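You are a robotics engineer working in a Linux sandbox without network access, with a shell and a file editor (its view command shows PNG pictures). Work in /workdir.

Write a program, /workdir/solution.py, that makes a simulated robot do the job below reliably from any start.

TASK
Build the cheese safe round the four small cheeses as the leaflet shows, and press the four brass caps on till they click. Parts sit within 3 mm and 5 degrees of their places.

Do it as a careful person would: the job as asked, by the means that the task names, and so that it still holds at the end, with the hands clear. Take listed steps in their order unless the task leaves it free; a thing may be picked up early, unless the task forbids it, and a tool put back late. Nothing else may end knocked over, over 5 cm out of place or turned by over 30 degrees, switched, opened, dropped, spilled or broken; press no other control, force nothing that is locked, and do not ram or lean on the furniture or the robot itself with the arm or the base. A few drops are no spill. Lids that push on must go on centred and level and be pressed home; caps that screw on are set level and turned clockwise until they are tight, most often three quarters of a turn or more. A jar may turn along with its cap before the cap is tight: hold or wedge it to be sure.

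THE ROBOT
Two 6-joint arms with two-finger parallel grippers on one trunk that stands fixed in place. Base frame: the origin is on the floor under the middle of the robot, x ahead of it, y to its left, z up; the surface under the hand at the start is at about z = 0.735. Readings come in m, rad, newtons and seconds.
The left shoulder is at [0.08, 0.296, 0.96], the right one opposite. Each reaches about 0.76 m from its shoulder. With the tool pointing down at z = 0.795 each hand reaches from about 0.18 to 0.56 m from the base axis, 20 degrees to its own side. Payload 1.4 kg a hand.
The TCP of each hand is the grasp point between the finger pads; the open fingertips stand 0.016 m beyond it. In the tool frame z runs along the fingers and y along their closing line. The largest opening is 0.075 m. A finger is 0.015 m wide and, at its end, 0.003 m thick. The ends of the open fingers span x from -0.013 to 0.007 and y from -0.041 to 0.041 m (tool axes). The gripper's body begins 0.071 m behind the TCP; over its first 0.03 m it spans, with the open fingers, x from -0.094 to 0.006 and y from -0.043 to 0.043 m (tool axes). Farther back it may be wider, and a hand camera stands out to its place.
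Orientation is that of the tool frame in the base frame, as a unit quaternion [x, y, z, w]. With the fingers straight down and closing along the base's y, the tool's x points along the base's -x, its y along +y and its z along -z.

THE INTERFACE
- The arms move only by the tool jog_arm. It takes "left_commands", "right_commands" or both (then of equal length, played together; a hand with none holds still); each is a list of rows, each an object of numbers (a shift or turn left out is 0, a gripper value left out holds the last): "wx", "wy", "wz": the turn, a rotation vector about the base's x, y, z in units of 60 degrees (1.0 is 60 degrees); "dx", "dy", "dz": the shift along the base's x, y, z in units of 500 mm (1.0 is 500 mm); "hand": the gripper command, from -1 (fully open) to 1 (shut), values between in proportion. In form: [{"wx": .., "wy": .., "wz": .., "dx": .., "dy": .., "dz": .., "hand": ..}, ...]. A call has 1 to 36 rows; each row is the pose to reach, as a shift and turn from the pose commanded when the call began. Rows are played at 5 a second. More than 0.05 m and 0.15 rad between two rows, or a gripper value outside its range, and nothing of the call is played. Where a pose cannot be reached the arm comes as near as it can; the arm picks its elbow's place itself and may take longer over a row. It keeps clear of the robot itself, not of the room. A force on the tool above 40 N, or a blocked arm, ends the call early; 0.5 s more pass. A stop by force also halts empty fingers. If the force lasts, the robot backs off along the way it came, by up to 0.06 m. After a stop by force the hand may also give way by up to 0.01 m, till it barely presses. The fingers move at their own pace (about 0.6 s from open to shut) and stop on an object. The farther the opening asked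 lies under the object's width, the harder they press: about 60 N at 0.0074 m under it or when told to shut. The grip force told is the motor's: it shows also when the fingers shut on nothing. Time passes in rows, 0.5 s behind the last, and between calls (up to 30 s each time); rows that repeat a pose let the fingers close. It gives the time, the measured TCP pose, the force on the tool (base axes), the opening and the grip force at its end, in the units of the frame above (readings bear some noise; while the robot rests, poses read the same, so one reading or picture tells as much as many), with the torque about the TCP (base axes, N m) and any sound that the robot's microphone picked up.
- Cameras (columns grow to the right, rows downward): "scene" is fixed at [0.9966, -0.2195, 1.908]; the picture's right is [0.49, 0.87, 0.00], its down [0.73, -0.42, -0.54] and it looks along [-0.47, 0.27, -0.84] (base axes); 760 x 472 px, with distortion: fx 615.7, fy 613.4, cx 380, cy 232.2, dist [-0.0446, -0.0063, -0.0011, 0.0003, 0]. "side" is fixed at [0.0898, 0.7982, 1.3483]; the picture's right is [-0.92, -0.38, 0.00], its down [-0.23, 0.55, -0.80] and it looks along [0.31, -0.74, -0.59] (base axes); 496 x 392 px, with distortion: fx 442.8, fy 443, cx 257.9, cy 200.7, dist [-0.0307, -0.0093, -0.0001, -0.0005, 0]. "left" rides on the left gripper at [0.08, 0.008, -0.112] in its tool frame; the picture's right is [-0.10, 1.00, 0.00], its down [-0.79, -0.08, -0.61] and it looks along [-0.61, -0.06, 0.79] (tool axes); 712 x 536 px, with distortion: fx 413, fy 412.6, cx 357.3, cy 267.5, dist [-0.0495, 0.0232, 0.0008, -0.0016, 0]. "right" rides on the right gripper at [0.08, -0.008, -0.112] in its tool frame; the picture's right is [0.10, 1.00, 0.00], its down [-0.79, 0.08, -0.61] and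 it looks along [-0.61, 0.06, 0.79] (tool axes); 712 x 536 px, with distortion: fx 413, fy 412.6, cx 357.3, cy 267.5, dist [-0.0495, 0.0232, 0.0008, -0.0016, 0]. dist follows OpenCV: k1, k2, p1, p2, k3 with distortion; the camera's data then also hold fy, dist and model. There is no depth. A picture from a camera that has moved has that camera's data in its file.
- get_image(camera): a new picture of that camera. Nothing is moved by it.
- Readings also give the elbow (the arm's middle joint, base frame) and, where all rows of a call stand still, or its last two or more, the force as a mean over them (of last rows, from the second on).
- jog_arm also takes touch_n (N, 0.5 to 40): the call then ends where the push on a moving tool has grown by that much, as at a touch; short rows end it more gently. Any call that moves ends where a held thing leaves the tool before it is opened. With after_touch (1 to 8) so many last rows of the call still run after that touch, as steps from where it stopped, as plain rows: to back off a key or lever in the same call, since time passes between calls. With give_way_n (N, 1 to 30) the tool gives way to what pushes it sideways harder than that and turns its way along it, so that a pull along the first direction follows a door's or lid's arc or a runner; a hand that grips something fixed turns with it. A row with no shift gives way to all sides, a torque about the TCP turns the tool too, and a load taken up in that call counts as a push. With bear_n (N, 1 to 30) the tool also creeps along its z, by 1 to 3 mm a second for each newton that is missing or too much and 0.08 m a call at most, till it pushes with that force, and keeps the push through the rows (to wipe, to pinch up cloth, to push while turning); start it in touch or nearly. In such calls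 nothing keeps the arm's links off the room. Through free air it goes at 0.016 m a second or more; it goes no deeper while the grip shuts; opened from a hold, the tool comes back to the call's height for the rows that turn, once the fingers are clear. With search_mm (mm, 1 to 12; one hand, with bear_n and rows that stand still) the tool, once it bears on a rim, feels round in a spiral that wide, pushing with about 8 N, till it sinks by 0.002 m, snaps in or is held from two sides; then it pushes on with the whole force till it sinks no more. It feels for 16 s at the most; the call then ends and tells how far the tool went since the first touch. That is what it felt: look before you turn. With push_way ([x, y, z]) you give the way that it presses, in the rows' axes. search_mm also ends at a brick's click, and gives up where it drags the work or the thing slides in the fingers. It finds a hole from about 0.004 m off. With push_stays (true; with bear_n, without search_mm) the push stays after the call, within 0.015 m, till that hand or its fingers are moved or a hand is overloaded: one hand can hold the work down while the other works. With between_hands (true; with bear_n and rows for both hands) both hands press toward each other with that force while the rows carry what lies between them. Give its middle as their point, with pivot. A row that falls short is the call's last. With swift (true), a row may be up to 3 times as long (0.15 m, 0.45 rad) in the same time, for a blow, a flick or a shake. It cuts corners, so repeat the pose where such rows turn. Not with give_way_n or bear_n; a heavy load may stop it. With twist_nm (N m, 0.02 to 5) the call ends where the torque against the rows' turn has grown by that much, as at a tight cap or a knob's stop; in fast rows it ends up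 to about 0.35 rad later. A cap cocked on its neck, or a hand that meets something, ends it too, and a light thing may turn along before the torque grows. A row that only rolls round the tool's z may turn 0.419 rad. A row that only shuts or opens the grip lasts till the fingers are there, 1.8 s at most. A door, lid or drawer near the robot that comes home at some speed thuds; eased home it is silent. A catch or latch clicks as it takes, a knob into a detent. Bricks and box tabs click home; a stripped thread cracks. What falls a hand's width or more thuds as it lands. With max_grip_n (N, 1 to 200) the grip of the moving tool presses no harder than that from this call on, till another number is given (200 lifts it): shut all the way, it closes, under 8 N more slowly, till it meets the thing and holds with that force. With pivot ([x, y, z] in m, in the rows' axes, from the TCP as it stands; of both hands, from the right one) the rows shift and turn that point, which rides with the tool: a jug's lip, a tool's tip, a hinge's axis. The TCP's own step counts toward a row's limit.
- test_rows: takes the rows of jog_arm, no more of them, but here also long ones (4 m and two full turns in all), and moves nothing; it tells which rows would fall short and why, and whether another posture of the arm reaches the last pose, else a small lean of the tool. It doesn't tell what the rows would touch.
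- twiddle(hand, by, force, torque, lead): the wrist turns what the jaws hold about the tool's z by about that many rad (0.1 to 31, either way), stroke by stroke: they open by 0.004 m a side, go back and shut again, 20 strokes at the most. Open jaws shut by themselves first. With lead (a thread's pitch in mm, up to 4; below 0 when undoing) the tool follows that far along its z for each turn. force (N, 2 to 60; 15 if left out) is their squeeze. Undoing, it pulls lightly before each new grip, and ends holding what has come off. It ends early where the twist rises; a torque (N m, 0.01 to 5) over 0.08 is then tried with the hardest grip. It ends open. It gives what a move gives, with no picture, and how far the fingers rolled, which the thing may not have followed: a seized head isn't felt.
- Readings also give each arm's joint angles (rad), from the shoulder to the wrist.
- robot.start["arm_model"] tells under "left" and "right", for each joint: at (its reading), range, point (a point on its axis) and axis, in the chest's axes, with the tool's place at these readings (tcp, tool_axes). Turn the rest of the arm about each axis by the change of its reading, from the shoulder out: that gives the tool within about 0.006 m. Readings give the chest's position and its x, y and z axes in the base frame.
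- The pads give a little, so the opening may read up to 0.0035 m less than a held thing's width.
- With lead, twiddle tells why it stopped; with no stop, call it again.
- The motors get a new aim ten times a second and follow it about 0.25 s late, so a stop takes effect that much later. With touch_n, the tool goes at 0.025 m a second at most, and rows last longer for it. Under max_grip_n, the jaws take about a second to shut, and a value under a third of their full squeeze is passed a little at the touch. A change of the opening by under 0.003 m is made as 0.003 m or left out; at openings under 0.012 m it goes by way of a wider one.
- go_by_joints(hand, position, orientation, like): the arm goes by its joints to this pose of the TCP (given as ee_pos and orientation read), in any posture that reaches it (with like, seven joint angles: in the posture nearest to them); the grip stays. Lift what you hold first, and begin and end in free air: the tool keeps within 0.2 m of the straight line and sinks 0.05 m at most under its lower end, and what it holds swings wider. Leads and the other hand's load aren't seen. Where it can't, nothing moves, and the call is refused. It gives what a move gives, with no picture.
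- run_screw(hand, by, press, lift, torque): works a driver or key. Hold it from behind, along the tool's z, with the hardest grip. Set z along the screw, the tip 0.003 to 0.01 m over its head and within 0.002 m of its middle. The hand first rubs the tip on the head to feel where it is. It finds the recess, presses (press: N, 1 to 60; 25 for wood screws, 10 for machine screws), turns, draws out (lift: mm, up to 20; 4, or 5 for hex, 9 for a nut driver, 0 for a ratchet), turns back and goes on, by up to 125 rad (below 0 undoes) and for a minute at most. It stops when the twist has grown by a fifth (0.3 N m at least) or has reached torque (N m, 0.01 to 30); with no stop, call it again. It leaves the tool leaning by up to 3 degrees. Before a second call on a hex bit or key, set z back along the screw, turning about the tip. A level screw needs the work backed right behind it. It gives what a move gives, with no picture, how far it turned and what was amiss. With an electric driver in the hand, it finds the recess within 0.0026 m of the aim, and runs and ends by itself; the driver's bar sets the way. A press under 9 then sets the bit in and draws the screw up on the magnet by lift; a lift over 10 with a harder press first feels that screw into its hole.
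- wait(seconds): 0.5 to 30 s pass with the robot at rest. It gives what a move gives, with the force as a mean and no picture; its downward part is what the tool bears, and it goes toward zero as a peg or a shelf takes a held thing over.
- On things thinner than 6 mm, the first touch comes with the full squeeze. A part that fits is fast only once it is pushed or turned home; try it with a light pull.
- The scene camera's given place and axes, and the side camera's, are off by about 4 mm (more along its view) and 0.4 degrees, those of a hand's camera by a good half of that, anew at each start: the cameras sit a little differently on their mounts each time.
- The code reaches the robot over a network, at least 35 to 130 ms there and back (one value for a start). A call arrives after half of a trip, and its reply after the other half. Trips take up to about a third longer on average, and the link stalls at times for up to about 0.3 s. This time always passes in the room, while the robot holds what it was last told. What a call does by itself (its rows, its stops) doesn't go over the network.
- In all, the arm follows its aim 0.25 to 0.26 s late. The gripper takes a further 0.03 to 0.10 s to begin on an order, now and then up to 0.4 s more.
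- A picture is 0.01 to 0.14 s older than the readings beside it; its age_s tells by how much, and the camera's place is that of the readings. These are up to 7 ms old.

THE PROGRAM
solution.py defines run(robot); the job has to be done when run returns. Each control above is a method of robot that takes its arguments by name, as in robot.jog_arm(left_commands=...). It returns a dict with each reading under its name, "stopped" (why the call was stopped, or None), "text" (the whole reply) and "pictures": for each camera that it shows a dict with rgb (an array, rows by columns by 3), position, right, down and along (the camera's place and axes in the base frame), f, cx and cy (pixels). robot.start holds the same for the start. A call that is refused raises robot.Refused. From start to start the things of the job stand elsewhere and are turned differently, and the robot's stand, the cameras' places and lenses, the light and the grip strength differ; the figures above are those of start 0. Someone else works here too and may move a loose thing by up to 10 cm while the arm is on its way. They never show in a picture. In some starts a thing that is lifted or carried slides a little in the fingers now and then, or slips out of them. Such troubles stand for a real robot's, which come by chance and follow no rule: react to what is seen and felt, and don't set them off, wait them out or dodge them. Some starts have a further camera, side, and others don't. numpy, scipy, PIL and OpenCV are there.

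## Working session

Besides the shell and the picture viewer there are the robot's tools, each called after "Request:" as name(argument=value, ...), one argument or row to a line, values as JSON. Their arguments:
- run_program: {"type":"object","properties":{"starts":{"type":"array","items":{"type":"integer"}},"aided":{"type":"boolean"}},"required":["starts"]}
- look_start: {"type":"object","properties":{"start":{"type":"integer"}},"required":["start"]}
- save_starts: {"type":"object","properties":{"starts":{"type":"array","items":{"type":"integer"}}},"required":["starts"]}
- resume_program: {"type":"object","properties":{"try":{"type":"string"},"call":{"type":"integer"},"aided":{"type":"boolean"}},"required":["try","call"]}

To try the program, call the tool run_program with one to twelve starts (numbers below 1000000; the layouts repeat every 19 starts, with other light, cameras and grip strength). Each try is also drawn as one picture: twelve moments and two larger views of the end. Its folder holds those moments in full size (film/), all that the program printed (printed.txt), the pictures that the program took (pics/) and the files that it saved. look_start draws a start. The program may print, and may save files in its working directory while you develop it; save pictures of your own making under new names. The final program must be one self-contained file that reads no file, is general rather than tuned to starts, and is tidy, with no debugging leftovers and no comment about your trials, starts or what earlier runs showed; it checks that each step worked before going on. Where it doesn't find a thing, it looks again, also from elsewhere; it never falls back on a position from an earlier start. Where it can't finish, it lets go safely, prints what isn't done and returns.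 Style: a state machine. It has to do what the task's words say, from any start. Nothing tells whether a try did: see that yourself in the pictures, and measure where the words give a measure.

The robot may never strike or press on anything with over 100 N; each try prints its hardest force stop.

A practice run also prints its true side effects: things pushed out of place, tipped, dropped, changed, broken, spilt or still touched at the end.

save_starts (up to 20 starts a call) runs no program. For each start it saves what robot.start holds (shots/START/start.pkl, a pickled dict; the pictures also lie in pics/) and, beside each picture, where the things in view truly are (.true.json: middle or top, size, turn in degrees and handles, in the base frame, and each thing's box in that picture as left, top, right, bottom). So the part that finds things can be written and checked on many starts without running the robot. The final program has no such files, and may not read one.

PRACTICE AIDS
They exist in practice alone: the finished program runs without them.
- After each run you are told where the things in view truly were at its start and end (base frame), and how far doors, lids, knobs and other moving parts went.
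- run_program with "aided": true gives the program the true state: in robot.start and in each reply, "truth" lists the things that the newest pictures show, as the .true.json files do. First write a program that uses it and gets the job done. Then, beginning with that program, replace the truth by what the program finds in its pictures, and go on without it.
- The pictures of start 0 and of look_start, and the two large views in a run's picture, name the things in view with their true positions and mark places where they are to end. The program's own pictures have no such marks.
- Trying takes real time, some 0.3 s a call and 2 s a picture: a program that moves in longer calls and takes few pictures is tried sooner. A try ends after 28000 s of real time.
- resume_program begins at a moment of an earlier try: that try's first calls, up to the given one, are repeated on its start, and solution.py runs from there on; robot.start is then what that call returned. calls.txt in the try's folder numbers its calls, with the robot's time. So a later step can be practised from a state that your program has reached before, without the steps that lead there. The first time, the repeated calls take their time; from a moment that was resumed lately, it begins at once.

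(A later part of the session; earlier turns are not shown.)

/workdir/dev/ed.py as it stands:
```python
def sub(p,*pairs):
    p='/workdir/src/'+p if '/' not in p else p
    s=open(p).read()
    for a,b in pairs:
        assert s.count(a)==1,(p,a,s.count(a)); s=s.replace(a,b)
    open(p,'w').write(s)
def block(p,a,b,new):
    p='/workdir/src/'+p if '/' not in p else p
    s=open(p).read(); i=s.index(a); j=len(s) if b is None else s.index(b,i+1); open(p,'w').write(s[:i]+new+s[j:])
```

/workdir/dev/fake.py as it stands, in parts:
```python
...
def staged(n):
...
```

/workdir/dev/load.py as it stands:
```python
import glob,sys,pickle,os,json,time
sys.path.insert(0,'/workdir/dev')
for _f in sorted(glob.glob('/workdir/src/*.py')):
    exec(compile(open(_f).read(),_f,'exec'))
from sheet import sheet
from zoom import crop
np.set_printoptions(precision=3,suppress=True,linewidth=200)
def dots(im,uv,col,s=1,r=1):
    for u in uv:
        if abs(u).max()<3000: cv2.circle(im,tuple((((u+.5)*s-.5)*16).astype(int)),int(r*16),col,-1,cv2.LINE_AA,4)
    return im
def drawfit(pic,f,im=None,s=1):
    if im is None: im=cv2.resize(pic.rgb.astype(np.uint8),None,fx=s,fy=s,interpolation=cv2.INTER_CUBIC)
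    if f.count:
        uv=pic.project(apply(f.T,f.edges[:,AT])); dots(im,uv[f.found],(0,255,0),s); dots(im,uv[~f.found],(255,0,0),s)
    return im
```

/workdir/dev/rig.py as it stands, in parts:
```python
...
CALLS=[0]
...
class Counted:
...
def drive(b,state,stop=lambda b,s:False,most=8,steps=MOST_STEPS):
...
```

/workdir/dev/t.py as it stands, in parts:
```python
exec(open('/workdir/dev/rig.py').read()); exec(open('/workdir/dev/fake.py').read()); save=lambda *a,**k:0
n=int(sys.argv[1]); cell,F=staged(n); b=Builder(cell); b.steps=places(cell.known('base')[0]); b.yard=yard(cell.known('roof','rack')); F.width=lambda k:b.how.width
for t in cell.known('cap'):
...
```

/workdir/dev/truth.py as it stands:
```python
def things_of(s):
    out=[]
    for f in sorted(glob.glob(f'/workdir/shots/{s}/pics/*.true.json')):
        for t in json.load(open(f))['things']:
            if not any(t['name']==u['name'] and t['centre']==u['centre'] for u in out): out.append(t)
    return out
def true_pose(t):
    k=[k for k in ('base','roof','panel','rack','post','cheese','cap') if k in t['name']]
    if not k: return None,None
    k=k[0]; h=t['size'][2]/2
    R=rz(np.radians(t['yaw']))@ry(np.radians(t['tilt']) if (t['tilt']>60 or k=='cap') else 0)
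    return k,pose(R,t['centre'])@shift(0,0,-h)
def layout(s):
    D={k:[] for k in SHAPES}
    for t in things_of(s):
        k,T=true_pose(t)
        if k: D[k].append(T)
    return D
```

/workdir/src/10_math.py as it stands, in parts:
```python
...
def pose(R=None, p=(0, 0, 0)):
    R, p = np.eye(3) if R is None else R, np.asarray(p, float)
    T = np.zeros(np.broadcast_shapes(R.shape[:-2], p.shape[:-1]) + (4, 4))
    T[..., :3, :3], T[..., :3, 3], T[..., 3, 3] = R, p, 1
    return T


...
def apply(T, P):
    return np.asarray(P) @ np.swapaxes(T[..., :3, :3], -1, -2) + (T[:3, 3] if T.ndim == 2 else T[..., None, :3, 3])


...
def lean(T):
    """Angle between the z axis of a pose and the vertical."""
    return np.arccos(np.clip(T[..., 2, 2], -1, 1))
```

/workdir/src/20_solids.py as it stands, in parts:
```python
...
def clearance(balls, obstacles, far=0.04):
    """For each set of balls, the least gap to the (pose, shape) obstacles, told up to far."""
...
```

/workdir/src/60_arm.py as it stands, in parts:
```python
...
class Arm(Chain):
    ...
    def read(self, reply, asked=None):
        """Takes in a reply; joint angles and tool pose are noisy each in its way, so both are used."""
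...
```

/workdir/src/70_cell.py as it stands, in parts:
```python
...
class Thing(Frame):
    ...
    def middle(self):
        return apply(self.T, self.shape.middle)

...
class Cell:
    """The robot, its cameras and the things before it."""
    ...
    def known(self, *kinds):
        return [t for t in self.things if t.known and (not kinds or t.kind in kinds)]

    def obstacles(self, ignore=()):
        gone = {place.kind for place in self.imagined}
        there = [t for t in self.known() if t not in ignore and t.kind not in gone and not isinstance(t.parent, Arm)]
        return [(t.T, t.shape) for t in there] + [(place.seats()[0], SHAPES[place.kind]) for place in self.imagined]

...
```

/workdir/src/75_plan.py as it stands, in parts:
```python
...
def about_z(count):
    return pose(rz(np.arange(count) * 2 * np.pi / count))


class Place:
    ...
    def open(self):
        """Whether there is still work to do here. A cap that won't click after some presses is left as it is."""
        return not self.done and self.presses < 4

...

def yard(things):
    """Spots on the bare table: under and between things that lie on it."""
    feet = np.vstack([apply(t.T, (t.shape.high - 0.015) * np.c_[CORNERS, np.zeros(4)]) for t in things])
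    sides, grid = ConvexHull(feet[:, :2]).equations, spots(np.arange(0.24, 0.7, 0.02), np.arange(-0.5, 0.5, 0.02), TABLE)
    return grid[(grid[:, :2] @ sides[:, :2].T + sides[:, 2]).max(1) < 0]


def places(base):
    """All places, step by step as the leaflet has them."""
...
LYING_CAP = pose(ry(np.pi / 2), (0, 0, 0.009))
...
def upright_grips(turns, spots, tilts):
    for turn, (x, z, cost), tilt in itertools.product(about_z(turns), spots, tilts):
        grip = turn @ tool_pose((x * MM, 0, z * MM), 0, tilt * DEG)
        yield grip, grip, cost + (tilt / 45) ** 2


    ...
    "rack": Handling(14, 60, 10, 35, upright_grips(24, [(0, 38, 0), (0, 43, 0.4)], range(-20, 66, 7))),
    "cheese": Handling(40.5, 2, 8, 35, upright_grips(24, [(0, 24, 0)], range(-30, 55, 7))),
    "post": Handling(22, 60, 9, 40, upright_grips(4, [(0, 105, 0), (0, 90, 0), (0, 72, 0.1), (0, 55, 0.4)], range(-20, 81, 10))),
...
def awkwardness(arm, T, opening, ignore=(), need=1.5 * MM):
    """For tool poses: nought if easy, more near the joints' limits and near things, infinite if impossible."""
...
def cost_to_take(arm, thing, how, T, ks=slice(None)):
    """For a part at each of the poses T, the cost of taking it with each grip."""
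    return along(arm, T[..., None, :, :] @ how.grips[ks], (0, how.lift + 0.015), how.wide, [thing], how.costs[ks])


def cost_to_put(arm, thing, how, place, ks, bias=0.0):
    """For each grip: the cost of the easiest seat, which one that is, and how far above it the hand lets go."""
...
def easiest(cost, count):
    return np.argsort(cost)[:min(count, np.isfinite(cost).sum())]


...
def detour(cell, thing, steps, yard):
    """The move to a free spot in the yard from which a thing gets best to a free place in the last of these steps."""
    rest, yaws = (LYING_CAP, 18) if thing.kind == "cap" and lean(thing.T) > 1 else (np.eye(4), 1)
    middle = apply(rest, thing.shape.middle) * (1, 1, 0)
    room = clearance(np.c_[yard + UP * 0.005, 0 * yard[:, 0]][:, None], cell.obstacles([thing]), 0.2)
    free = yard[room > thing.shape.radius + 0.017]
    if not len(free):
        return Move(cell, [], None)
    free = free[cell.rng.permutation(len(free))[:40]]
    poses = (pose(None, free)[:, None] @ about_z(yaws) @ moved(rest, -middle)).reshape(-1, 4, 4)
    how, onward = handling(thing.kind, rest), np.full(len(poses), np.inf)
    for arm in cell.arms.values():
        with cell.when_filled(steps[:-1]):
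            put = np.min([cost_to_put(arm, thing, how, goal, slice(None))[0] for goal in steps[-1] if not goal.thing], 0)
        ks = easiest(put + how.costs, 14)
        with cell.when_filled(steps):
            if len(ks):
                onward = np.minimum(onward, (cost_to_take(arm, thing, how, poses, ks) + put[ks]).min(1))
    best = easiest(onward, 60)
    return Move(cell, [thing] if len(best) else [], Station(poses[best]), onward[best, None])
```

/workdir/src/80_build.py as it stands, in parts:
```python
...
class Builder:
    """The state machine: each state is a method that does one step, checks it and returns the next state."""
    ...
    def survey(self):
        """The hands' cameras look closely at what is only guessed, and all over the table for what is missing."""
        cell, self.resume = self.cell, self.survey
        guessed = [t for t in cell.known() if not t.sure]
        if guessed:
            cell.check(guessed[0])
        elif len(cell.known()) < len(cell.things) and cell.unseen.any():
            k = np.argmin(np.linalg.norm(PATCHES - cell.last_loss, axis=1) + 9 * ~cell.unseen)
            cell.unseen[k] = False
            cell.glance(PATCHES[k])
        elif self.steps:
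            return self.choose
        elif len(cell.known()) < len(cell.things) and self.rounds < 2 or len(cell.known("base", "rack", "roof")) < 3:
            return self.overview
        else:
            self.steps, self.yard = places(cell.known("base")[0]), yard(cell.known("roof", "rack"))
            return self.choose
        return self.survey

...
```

View /workdir/v/a.png

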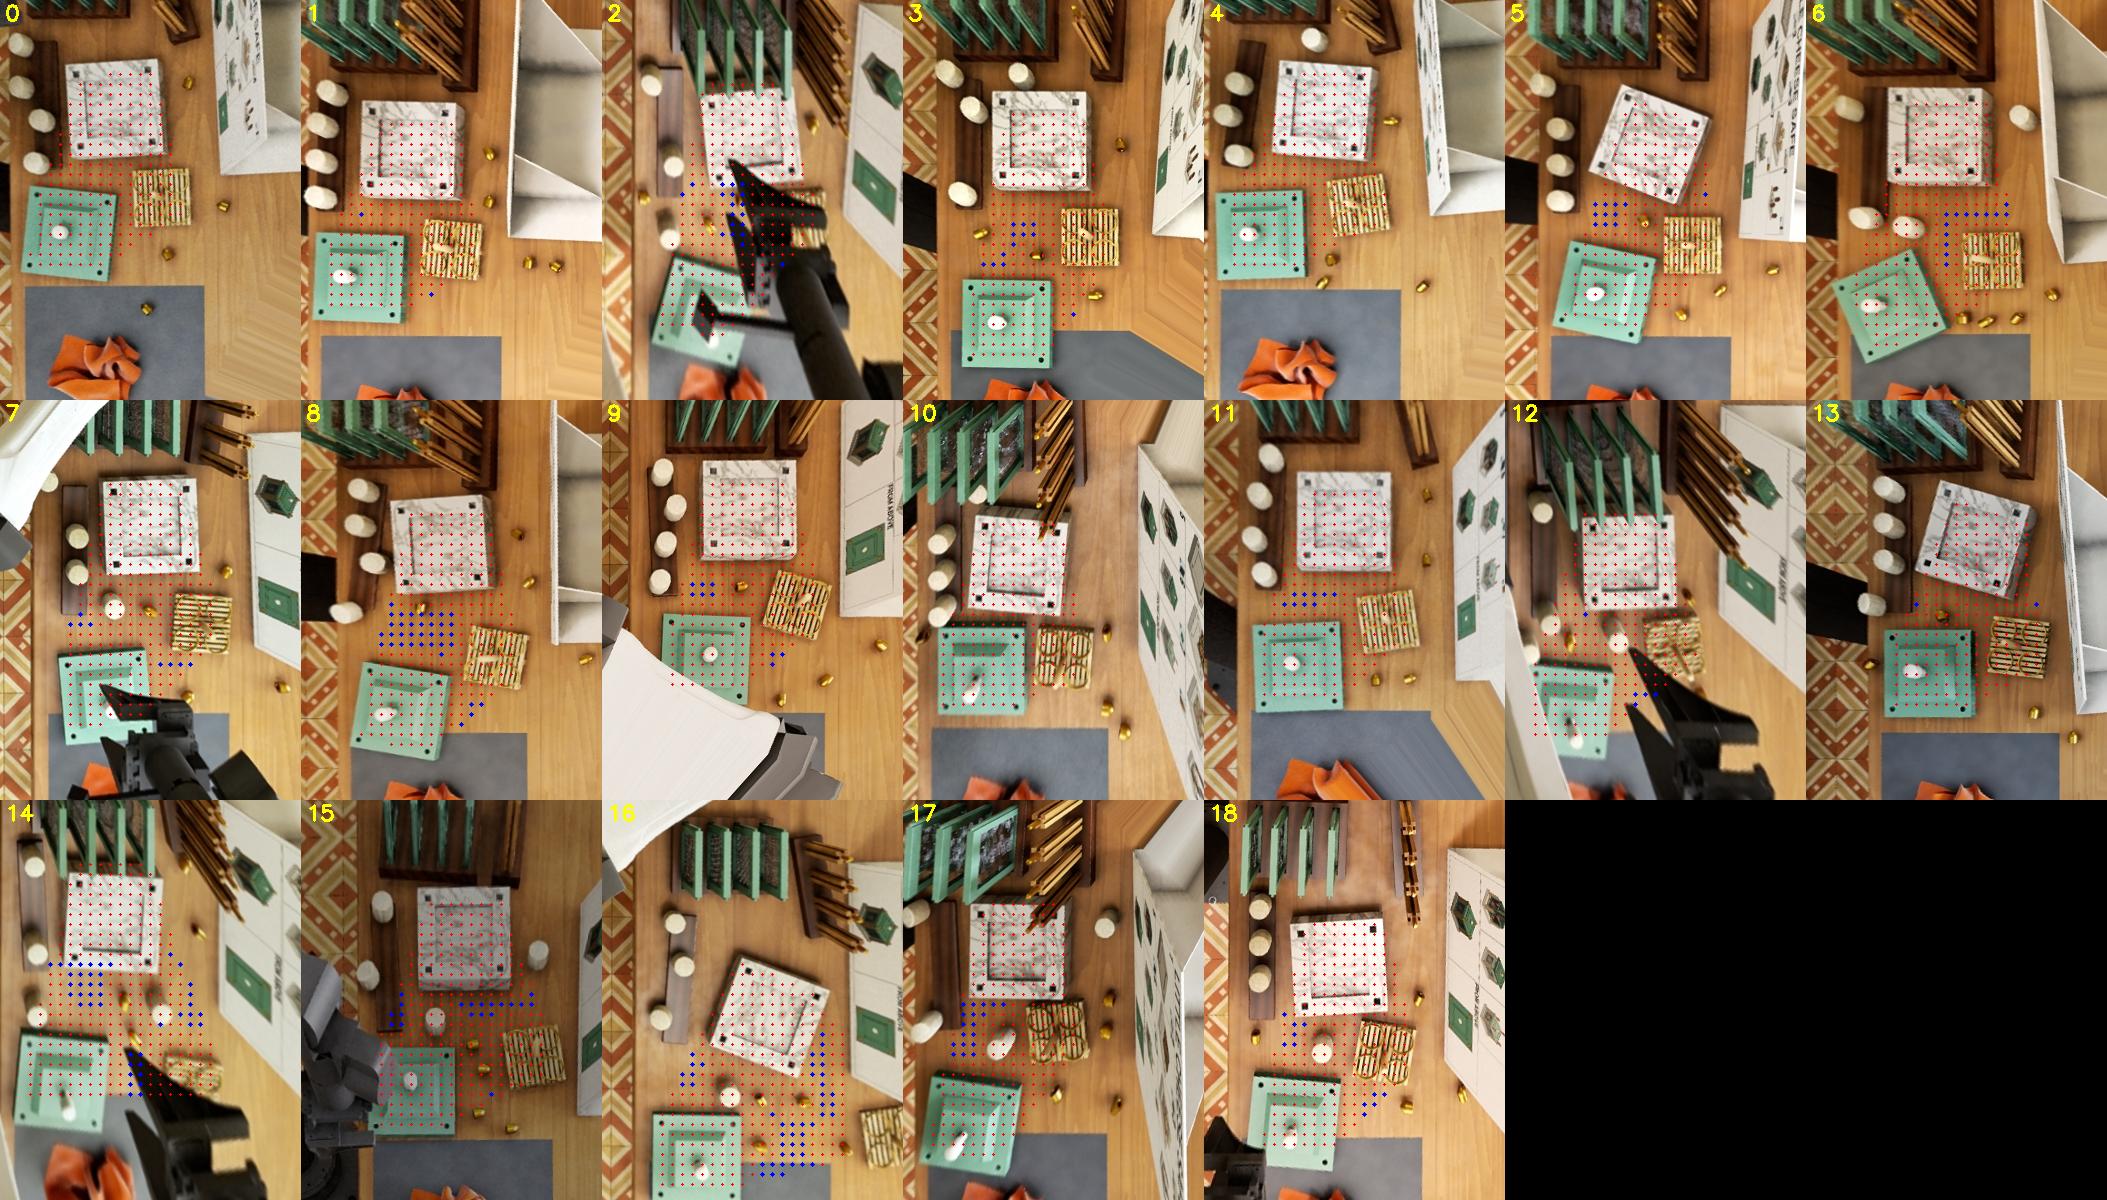

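```bash
cd /workdir; python3 - <<'E'
exec(open('/workdir/dev/ed.py').read())
sub('75_plan.py',
("""def yard(things):
    \"\"\"Spots on the bare table: under and between things that lie on it.\"\"\"
    feet = np.vstack([apply(t.T, (t.shape.high - 0.015) * np.c_[CORNERS, np.zeros(4)]) for t in things])
""","""def yard(base, *things):
    \"\"\"Spots on the bare table: under and between things that lie on it, and from them to the base.\"\"\"
    feet = np.vstack([base.middle] + [apply(t.T, (t.shape.high - 0.015) * np.c_[CORNERS, np.zeros(4)]) for t in things])
"""),
("free = yard[room > thing.shape.radius + 0.017]","free = yard[room > (thing.shape.high - thing.shape.low).max() / 2 + 0.017]"))
sub('80_build.py',("""            self.steps, self.yard = places(cell.known("base")[0]), yard(cell.known("roof", "rack"))
""","""            base = cell.known("base")[0]
            self.steps, self.yard = places(base), yard(base, *cell.known("roof", "rack"))
"""))
sub('/workdir/dev/t.py',("yard(cell.known('roof','rack'))","yard(*cell.known('base','roof','rack'))"))
E
for n in 15 6 17 16; do echo $n; done | OMP_NUM_THREADS=1 xargs -P2 -I{} sh -c 'python3 dev/t.py {} > /tmp/f/{}.txt 2>&1'; cut -c1-140 /tmp/f/15.txt; grep -h -E "Station|^T|Not|built" /tmp/f/6.txt /tmp/f/17.txt /tmp/f/16.txt | cut -c1-140
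cat > solution.py <<'E'
exec(open('/workdir/dev/rig.py').read())
def run(robot):
    t0=time.process_time(); cell=Cell(Counted(robot)); b=Builder(cell); drive(b,b.begin,most=14); print(CALLS[0],'calls',round(time.process_time()-t0),'s cpu')
E
```

```text
[0] move rack right 0.8 [ 0.66 -0.16  0.73] [0.52 0.07 0.76] Place tilt 36 36 [ 0.  0. 38.] 0.0
[30] move cheese left 0.9 [0.36 0.13 0.74] [0.55 0.04 0.77] Place tilt 26 26 [ 0.  0. 24.] 0.0
[62] move cheese left 0.8 [ 0.33 -0.    0.74] [0.55 0.1  0.77] Place tilt 19 19 [ 0.  0. 24.] 0.0
[93] move cheese left 1.0 [ 0.47 -0.09  0.73] [0.49 0.1  0.77] Place tilt 26 26 [ 0.  0. 24.] 0.0
[171] == end
Not done: 1 x cheese, 4 x post, 4 x panel, 1 x roof, 4 x cap
92.63139796257019 1180 [173]
[558] move cap right 5.1 [ 0.63 -0.3   0.74] [ 0.35 -0.3   0.74] Station tilt 30 30 [-8.94  0.    4.5 ] 0.001
[618] move cap right 6.1 [ 0.69 -0.24  0.74] [ 0.39 -0.14  0.74] Station tilt 51 51 [-10.74  -1.2    2.11] 0.001
The cheese safe is built.
[588] move cap right 5.5 [ 0.62 -0.04  0.74] [ 0.35 -0.14  0.74] Station tilt 32 32 [-12.42   1.62  13.5 ] 0.001
The cheese safe is built.
The cheese safe is built.
```

```bash
cd /workdir; cat > /tmp/r8.py <<'E'
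exec(open('/workdir/dev/rig.py').read()); exec(open('/workdir/dev/fake.py').read())
cell,F=staged(15); t=max(cell.known('cheese'),key=lambda t:t.middle[0]); how=HANDLING['cheese']
steps=places(cell.known('base')[0]); Y=yard(*cell.known('base','roof','rack'))
room = clearance(np.c_[Y + UP * 0.005, 0 * Y[:, 0]][:, None], cell.obstacles([t]), 0.2); free=Y[room>.0375]; print(free)
m=detour(cell,t,steps[:2],Y); print(m.cost, m.place.poses[:,:3,3])
ks=easiest(cost_to_take(cell.left,t,how,t.T),5); print(ks)
print(cost_to_put(cell.left,t,how,m.place,ks))
for p in free:
    T=pose(None,p)@about_z(24)@how.grips[ks[0]]; print(p,np.isfinite(awkwardness(cell.left,T,how.ajar,[t])).sum())
E
python3 /tmp/r8.py
```

```text
[[ 0.4  -0.1   0.73]
 [ 0.52 -0.06  0.73]
 [ 0.54 -0.08  0.73]
 [ 0.54 -0.06  0.73]
 [ 0.56 -0.08  0.73]
 [ 0.56 -0.06  0.73]
 [ 0.58 -0.24  0.73]
 [ 0.58 -0.08  0.73]
 [ 0.58 -0.06  0.73]
 [ 0.6  -0.06  0.73]
 [ 0.62 -0.06  0.73]
 [ 0.64 -0.06  0.73]]
inf [[ 0.4  -0.1   0.73]
 [ 0.54 -0.08  0.73]
 [ 0.56 -0.08  0.73]
 [ 0.58 -0.24  0.73]
 [ 0.52 -0.06  0.73]
 [ 0.54 -0.06  0.73]
 [ 0.56 -0.06  0.73]]
[102]
(array([inf]), array([0]), array([0.]))
[ 0.4  -0.1   0.73] 8
[ 0.52 -0.06  0.73] 6
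[ 0.54 -0.08  0.73] 6
[ 0.54 -0.06  0.73] 6
[ 0.56 -0.08  0.73] 3
[ 0.56 -0.06  0.73] 4
[ 0.58 -0.24  0.73] 0
[ 0.58 -0.08  0.73] 4
[ 0.58 -0.06  0.73] 3
[ 0.6  -0.06  0.73] 2
[ 0.62 -0.06  0.73] 1
[ 0.64 -0.06  0.73] 0
```

```bash
cd /workdir; python3 - <<'E'
exec(open('/workdir/dev/ed.py').read())
sub('75_plan.py',
("""    rest, yaws = (LYING_CAP, 18) if thing.kind == "cap" and lean(thing.T) > 1 else (np.eye(4), 1)
""","""    rest = LYING_CAP if thing.kind == "cap" and lean(thing.T) > 1 else np.eye(4)
"""),("about_z(yaws)","about_z(18)"),
("""upright_grips(24, [(0, 24, 0)], range(-30, 55, 7))),""","""[*upright_grips(24, [(0, 24, 0)], range(-30, 55, 7)),
                                        *upright_grips(36, [(-6, 25, 1)], range(38, 55, 4))]),"""))
E
for n in 15 6; do echo $n; done | OMP_NUM_THREADS=1 xargs -P2 -I{} sh -c 'python3 dev/t.py {} > /tmp/f/{}.txt 2>&1'; cut -c1-140 /tmp/f/15.txt; grep -h -E "Station|^T|Not|built" /tmp/f/6.txt | cut -c1-140
```

```text
[0] move rack right 0.8 [ 0.66 -0.16  0.73] [0.52 0.07 0.76] Place tilt 36 36 [ 0.  0. 38.] 0.0
[30] move cheese left 0.9 [0.36 0.13 0.74] [0.55 0.04 0.77] Place tilt 26 26 [ 0.  0. 24.] 0.0
[62] move cheese left 0.8 [ 0.33 -0.    0.74] [0.55 0.1  0.77] Place tilt 19 19 [ 0.  0. 24.] 0.0
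[93] move cheese left 1.0 [ 0.47 -0.09  0.73] [0.49 0.1  0.77] Place tilt 26 26 [ 0.  0. 24.] 0.0
[123] move cheese right 3.4 [0.67 0.04 0.73] [0.49 0.04 0.77] Place tilt 54 54 [ 5.64 -2.05 25.  ] 0.0
[156] move post left 1.8 [0.63 0.36 0.74] [ 0.59 -0.    0.75] Place tilt 50 50 [  0.   0. 105.] 0.0
[189] move post left 0.9 [0.62 0.31 0.74] [ 0.45 -0.    0.75] Place tilt 30 30 [  0.   0. 105.] 0.0
[217] move post left 0.9 [0.62 0.26 0.74] [0.45 0.14 0.75] Place tilt 30 30 [  0.   0. 105.] 0.0
[245] move post left 0.5 [0.45 0.14 0.75] [0.59 0.14 0.75] Place tilt 30 30 [  0.   0. 105.] 0.0
[275] move post left 0.6 [0.61 0.21 0.74] [0.45 0.14 0.75] Place tilt 30 30 [  0.   0. 105.] 0.0
[303] move panel right 7.7 [0.39 0.28 0.74] [0.59 0.07 0.76] Place tilt 80 80 [ 20.  -0. 107.] 0.008
[343] move panel left 1.6 [0.43 0.28 0.74] [ 0.52 -0.    0.76] Place tilt 40 40 [  0.   0. 107.] 0.0
[383] move panel left 1.2 [0.48 0.27 0.74] [0.45 0.07 0.76] Place tilt 30 30 [  0.   0. 107.] 0.0
[422] move panel left 1.5 [0.54 0.27 0.74] [0.52 0.14 0.76] Place tilt 30 30 [  0.   0. 107.] 0.0
[462] move roof right 1.0 [ 0.42 -0.23  0.73] [0.52 0.07 0.87] Place tilt 40 40 [ 0.  0. 41.] 0.0
[493] move cap left 4.4 [ 0.55 -0.14  0.74] [0.59 0.14 0.89] Place tilt 51 40 [-10.74  -1.2   15.89] 0.005
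[539] HEARD snap
[542] move cap right 2.2 [ 0.55 -0.27  0.74] [0.45 0.14 0.89] Place tilt 5 85 [-8.97  0.    9.78] 0.005
[589] HEARD snap
[592] move cap right 2.2 [ 0.56 -0.17  0.74] [ 0.45 -0.    0.89] Place tilt 10 80 [-8.86  0.   10.56] 0.005
[634] HEARD snap
[637] move cap right 4.9 [ 0.61 -0.3   0.74] [ 0.37 -0.18  0.74] Station tilt 20 20 [-9.14  0.    5.92] 0.001
[655] move cap right 2.2 [ 0.37 -0.18  0.74] [ 0.59 -0.    0.89] Place tilt 10 80 [-8.86  0.   10.56] 0.005
[697] HEARD snap
[700] == end
The cheese safe is built.
48.63680672645569 4208 [701]
[565] move cap right 5.1 [ 0.63 -0.3   0.74] [ 0.43 -0.28  0.74] Station tilt 30 30 [-8.94  0.    4.5 ] 0.001
[625] move cap right 6.1 [ 0.69 -0.24  0.74] [ 0.41 -0.22  0.74] Station tilt 51 51 [-10.74  -1.2    2.11] 0.001
The cheese safe is built.
```

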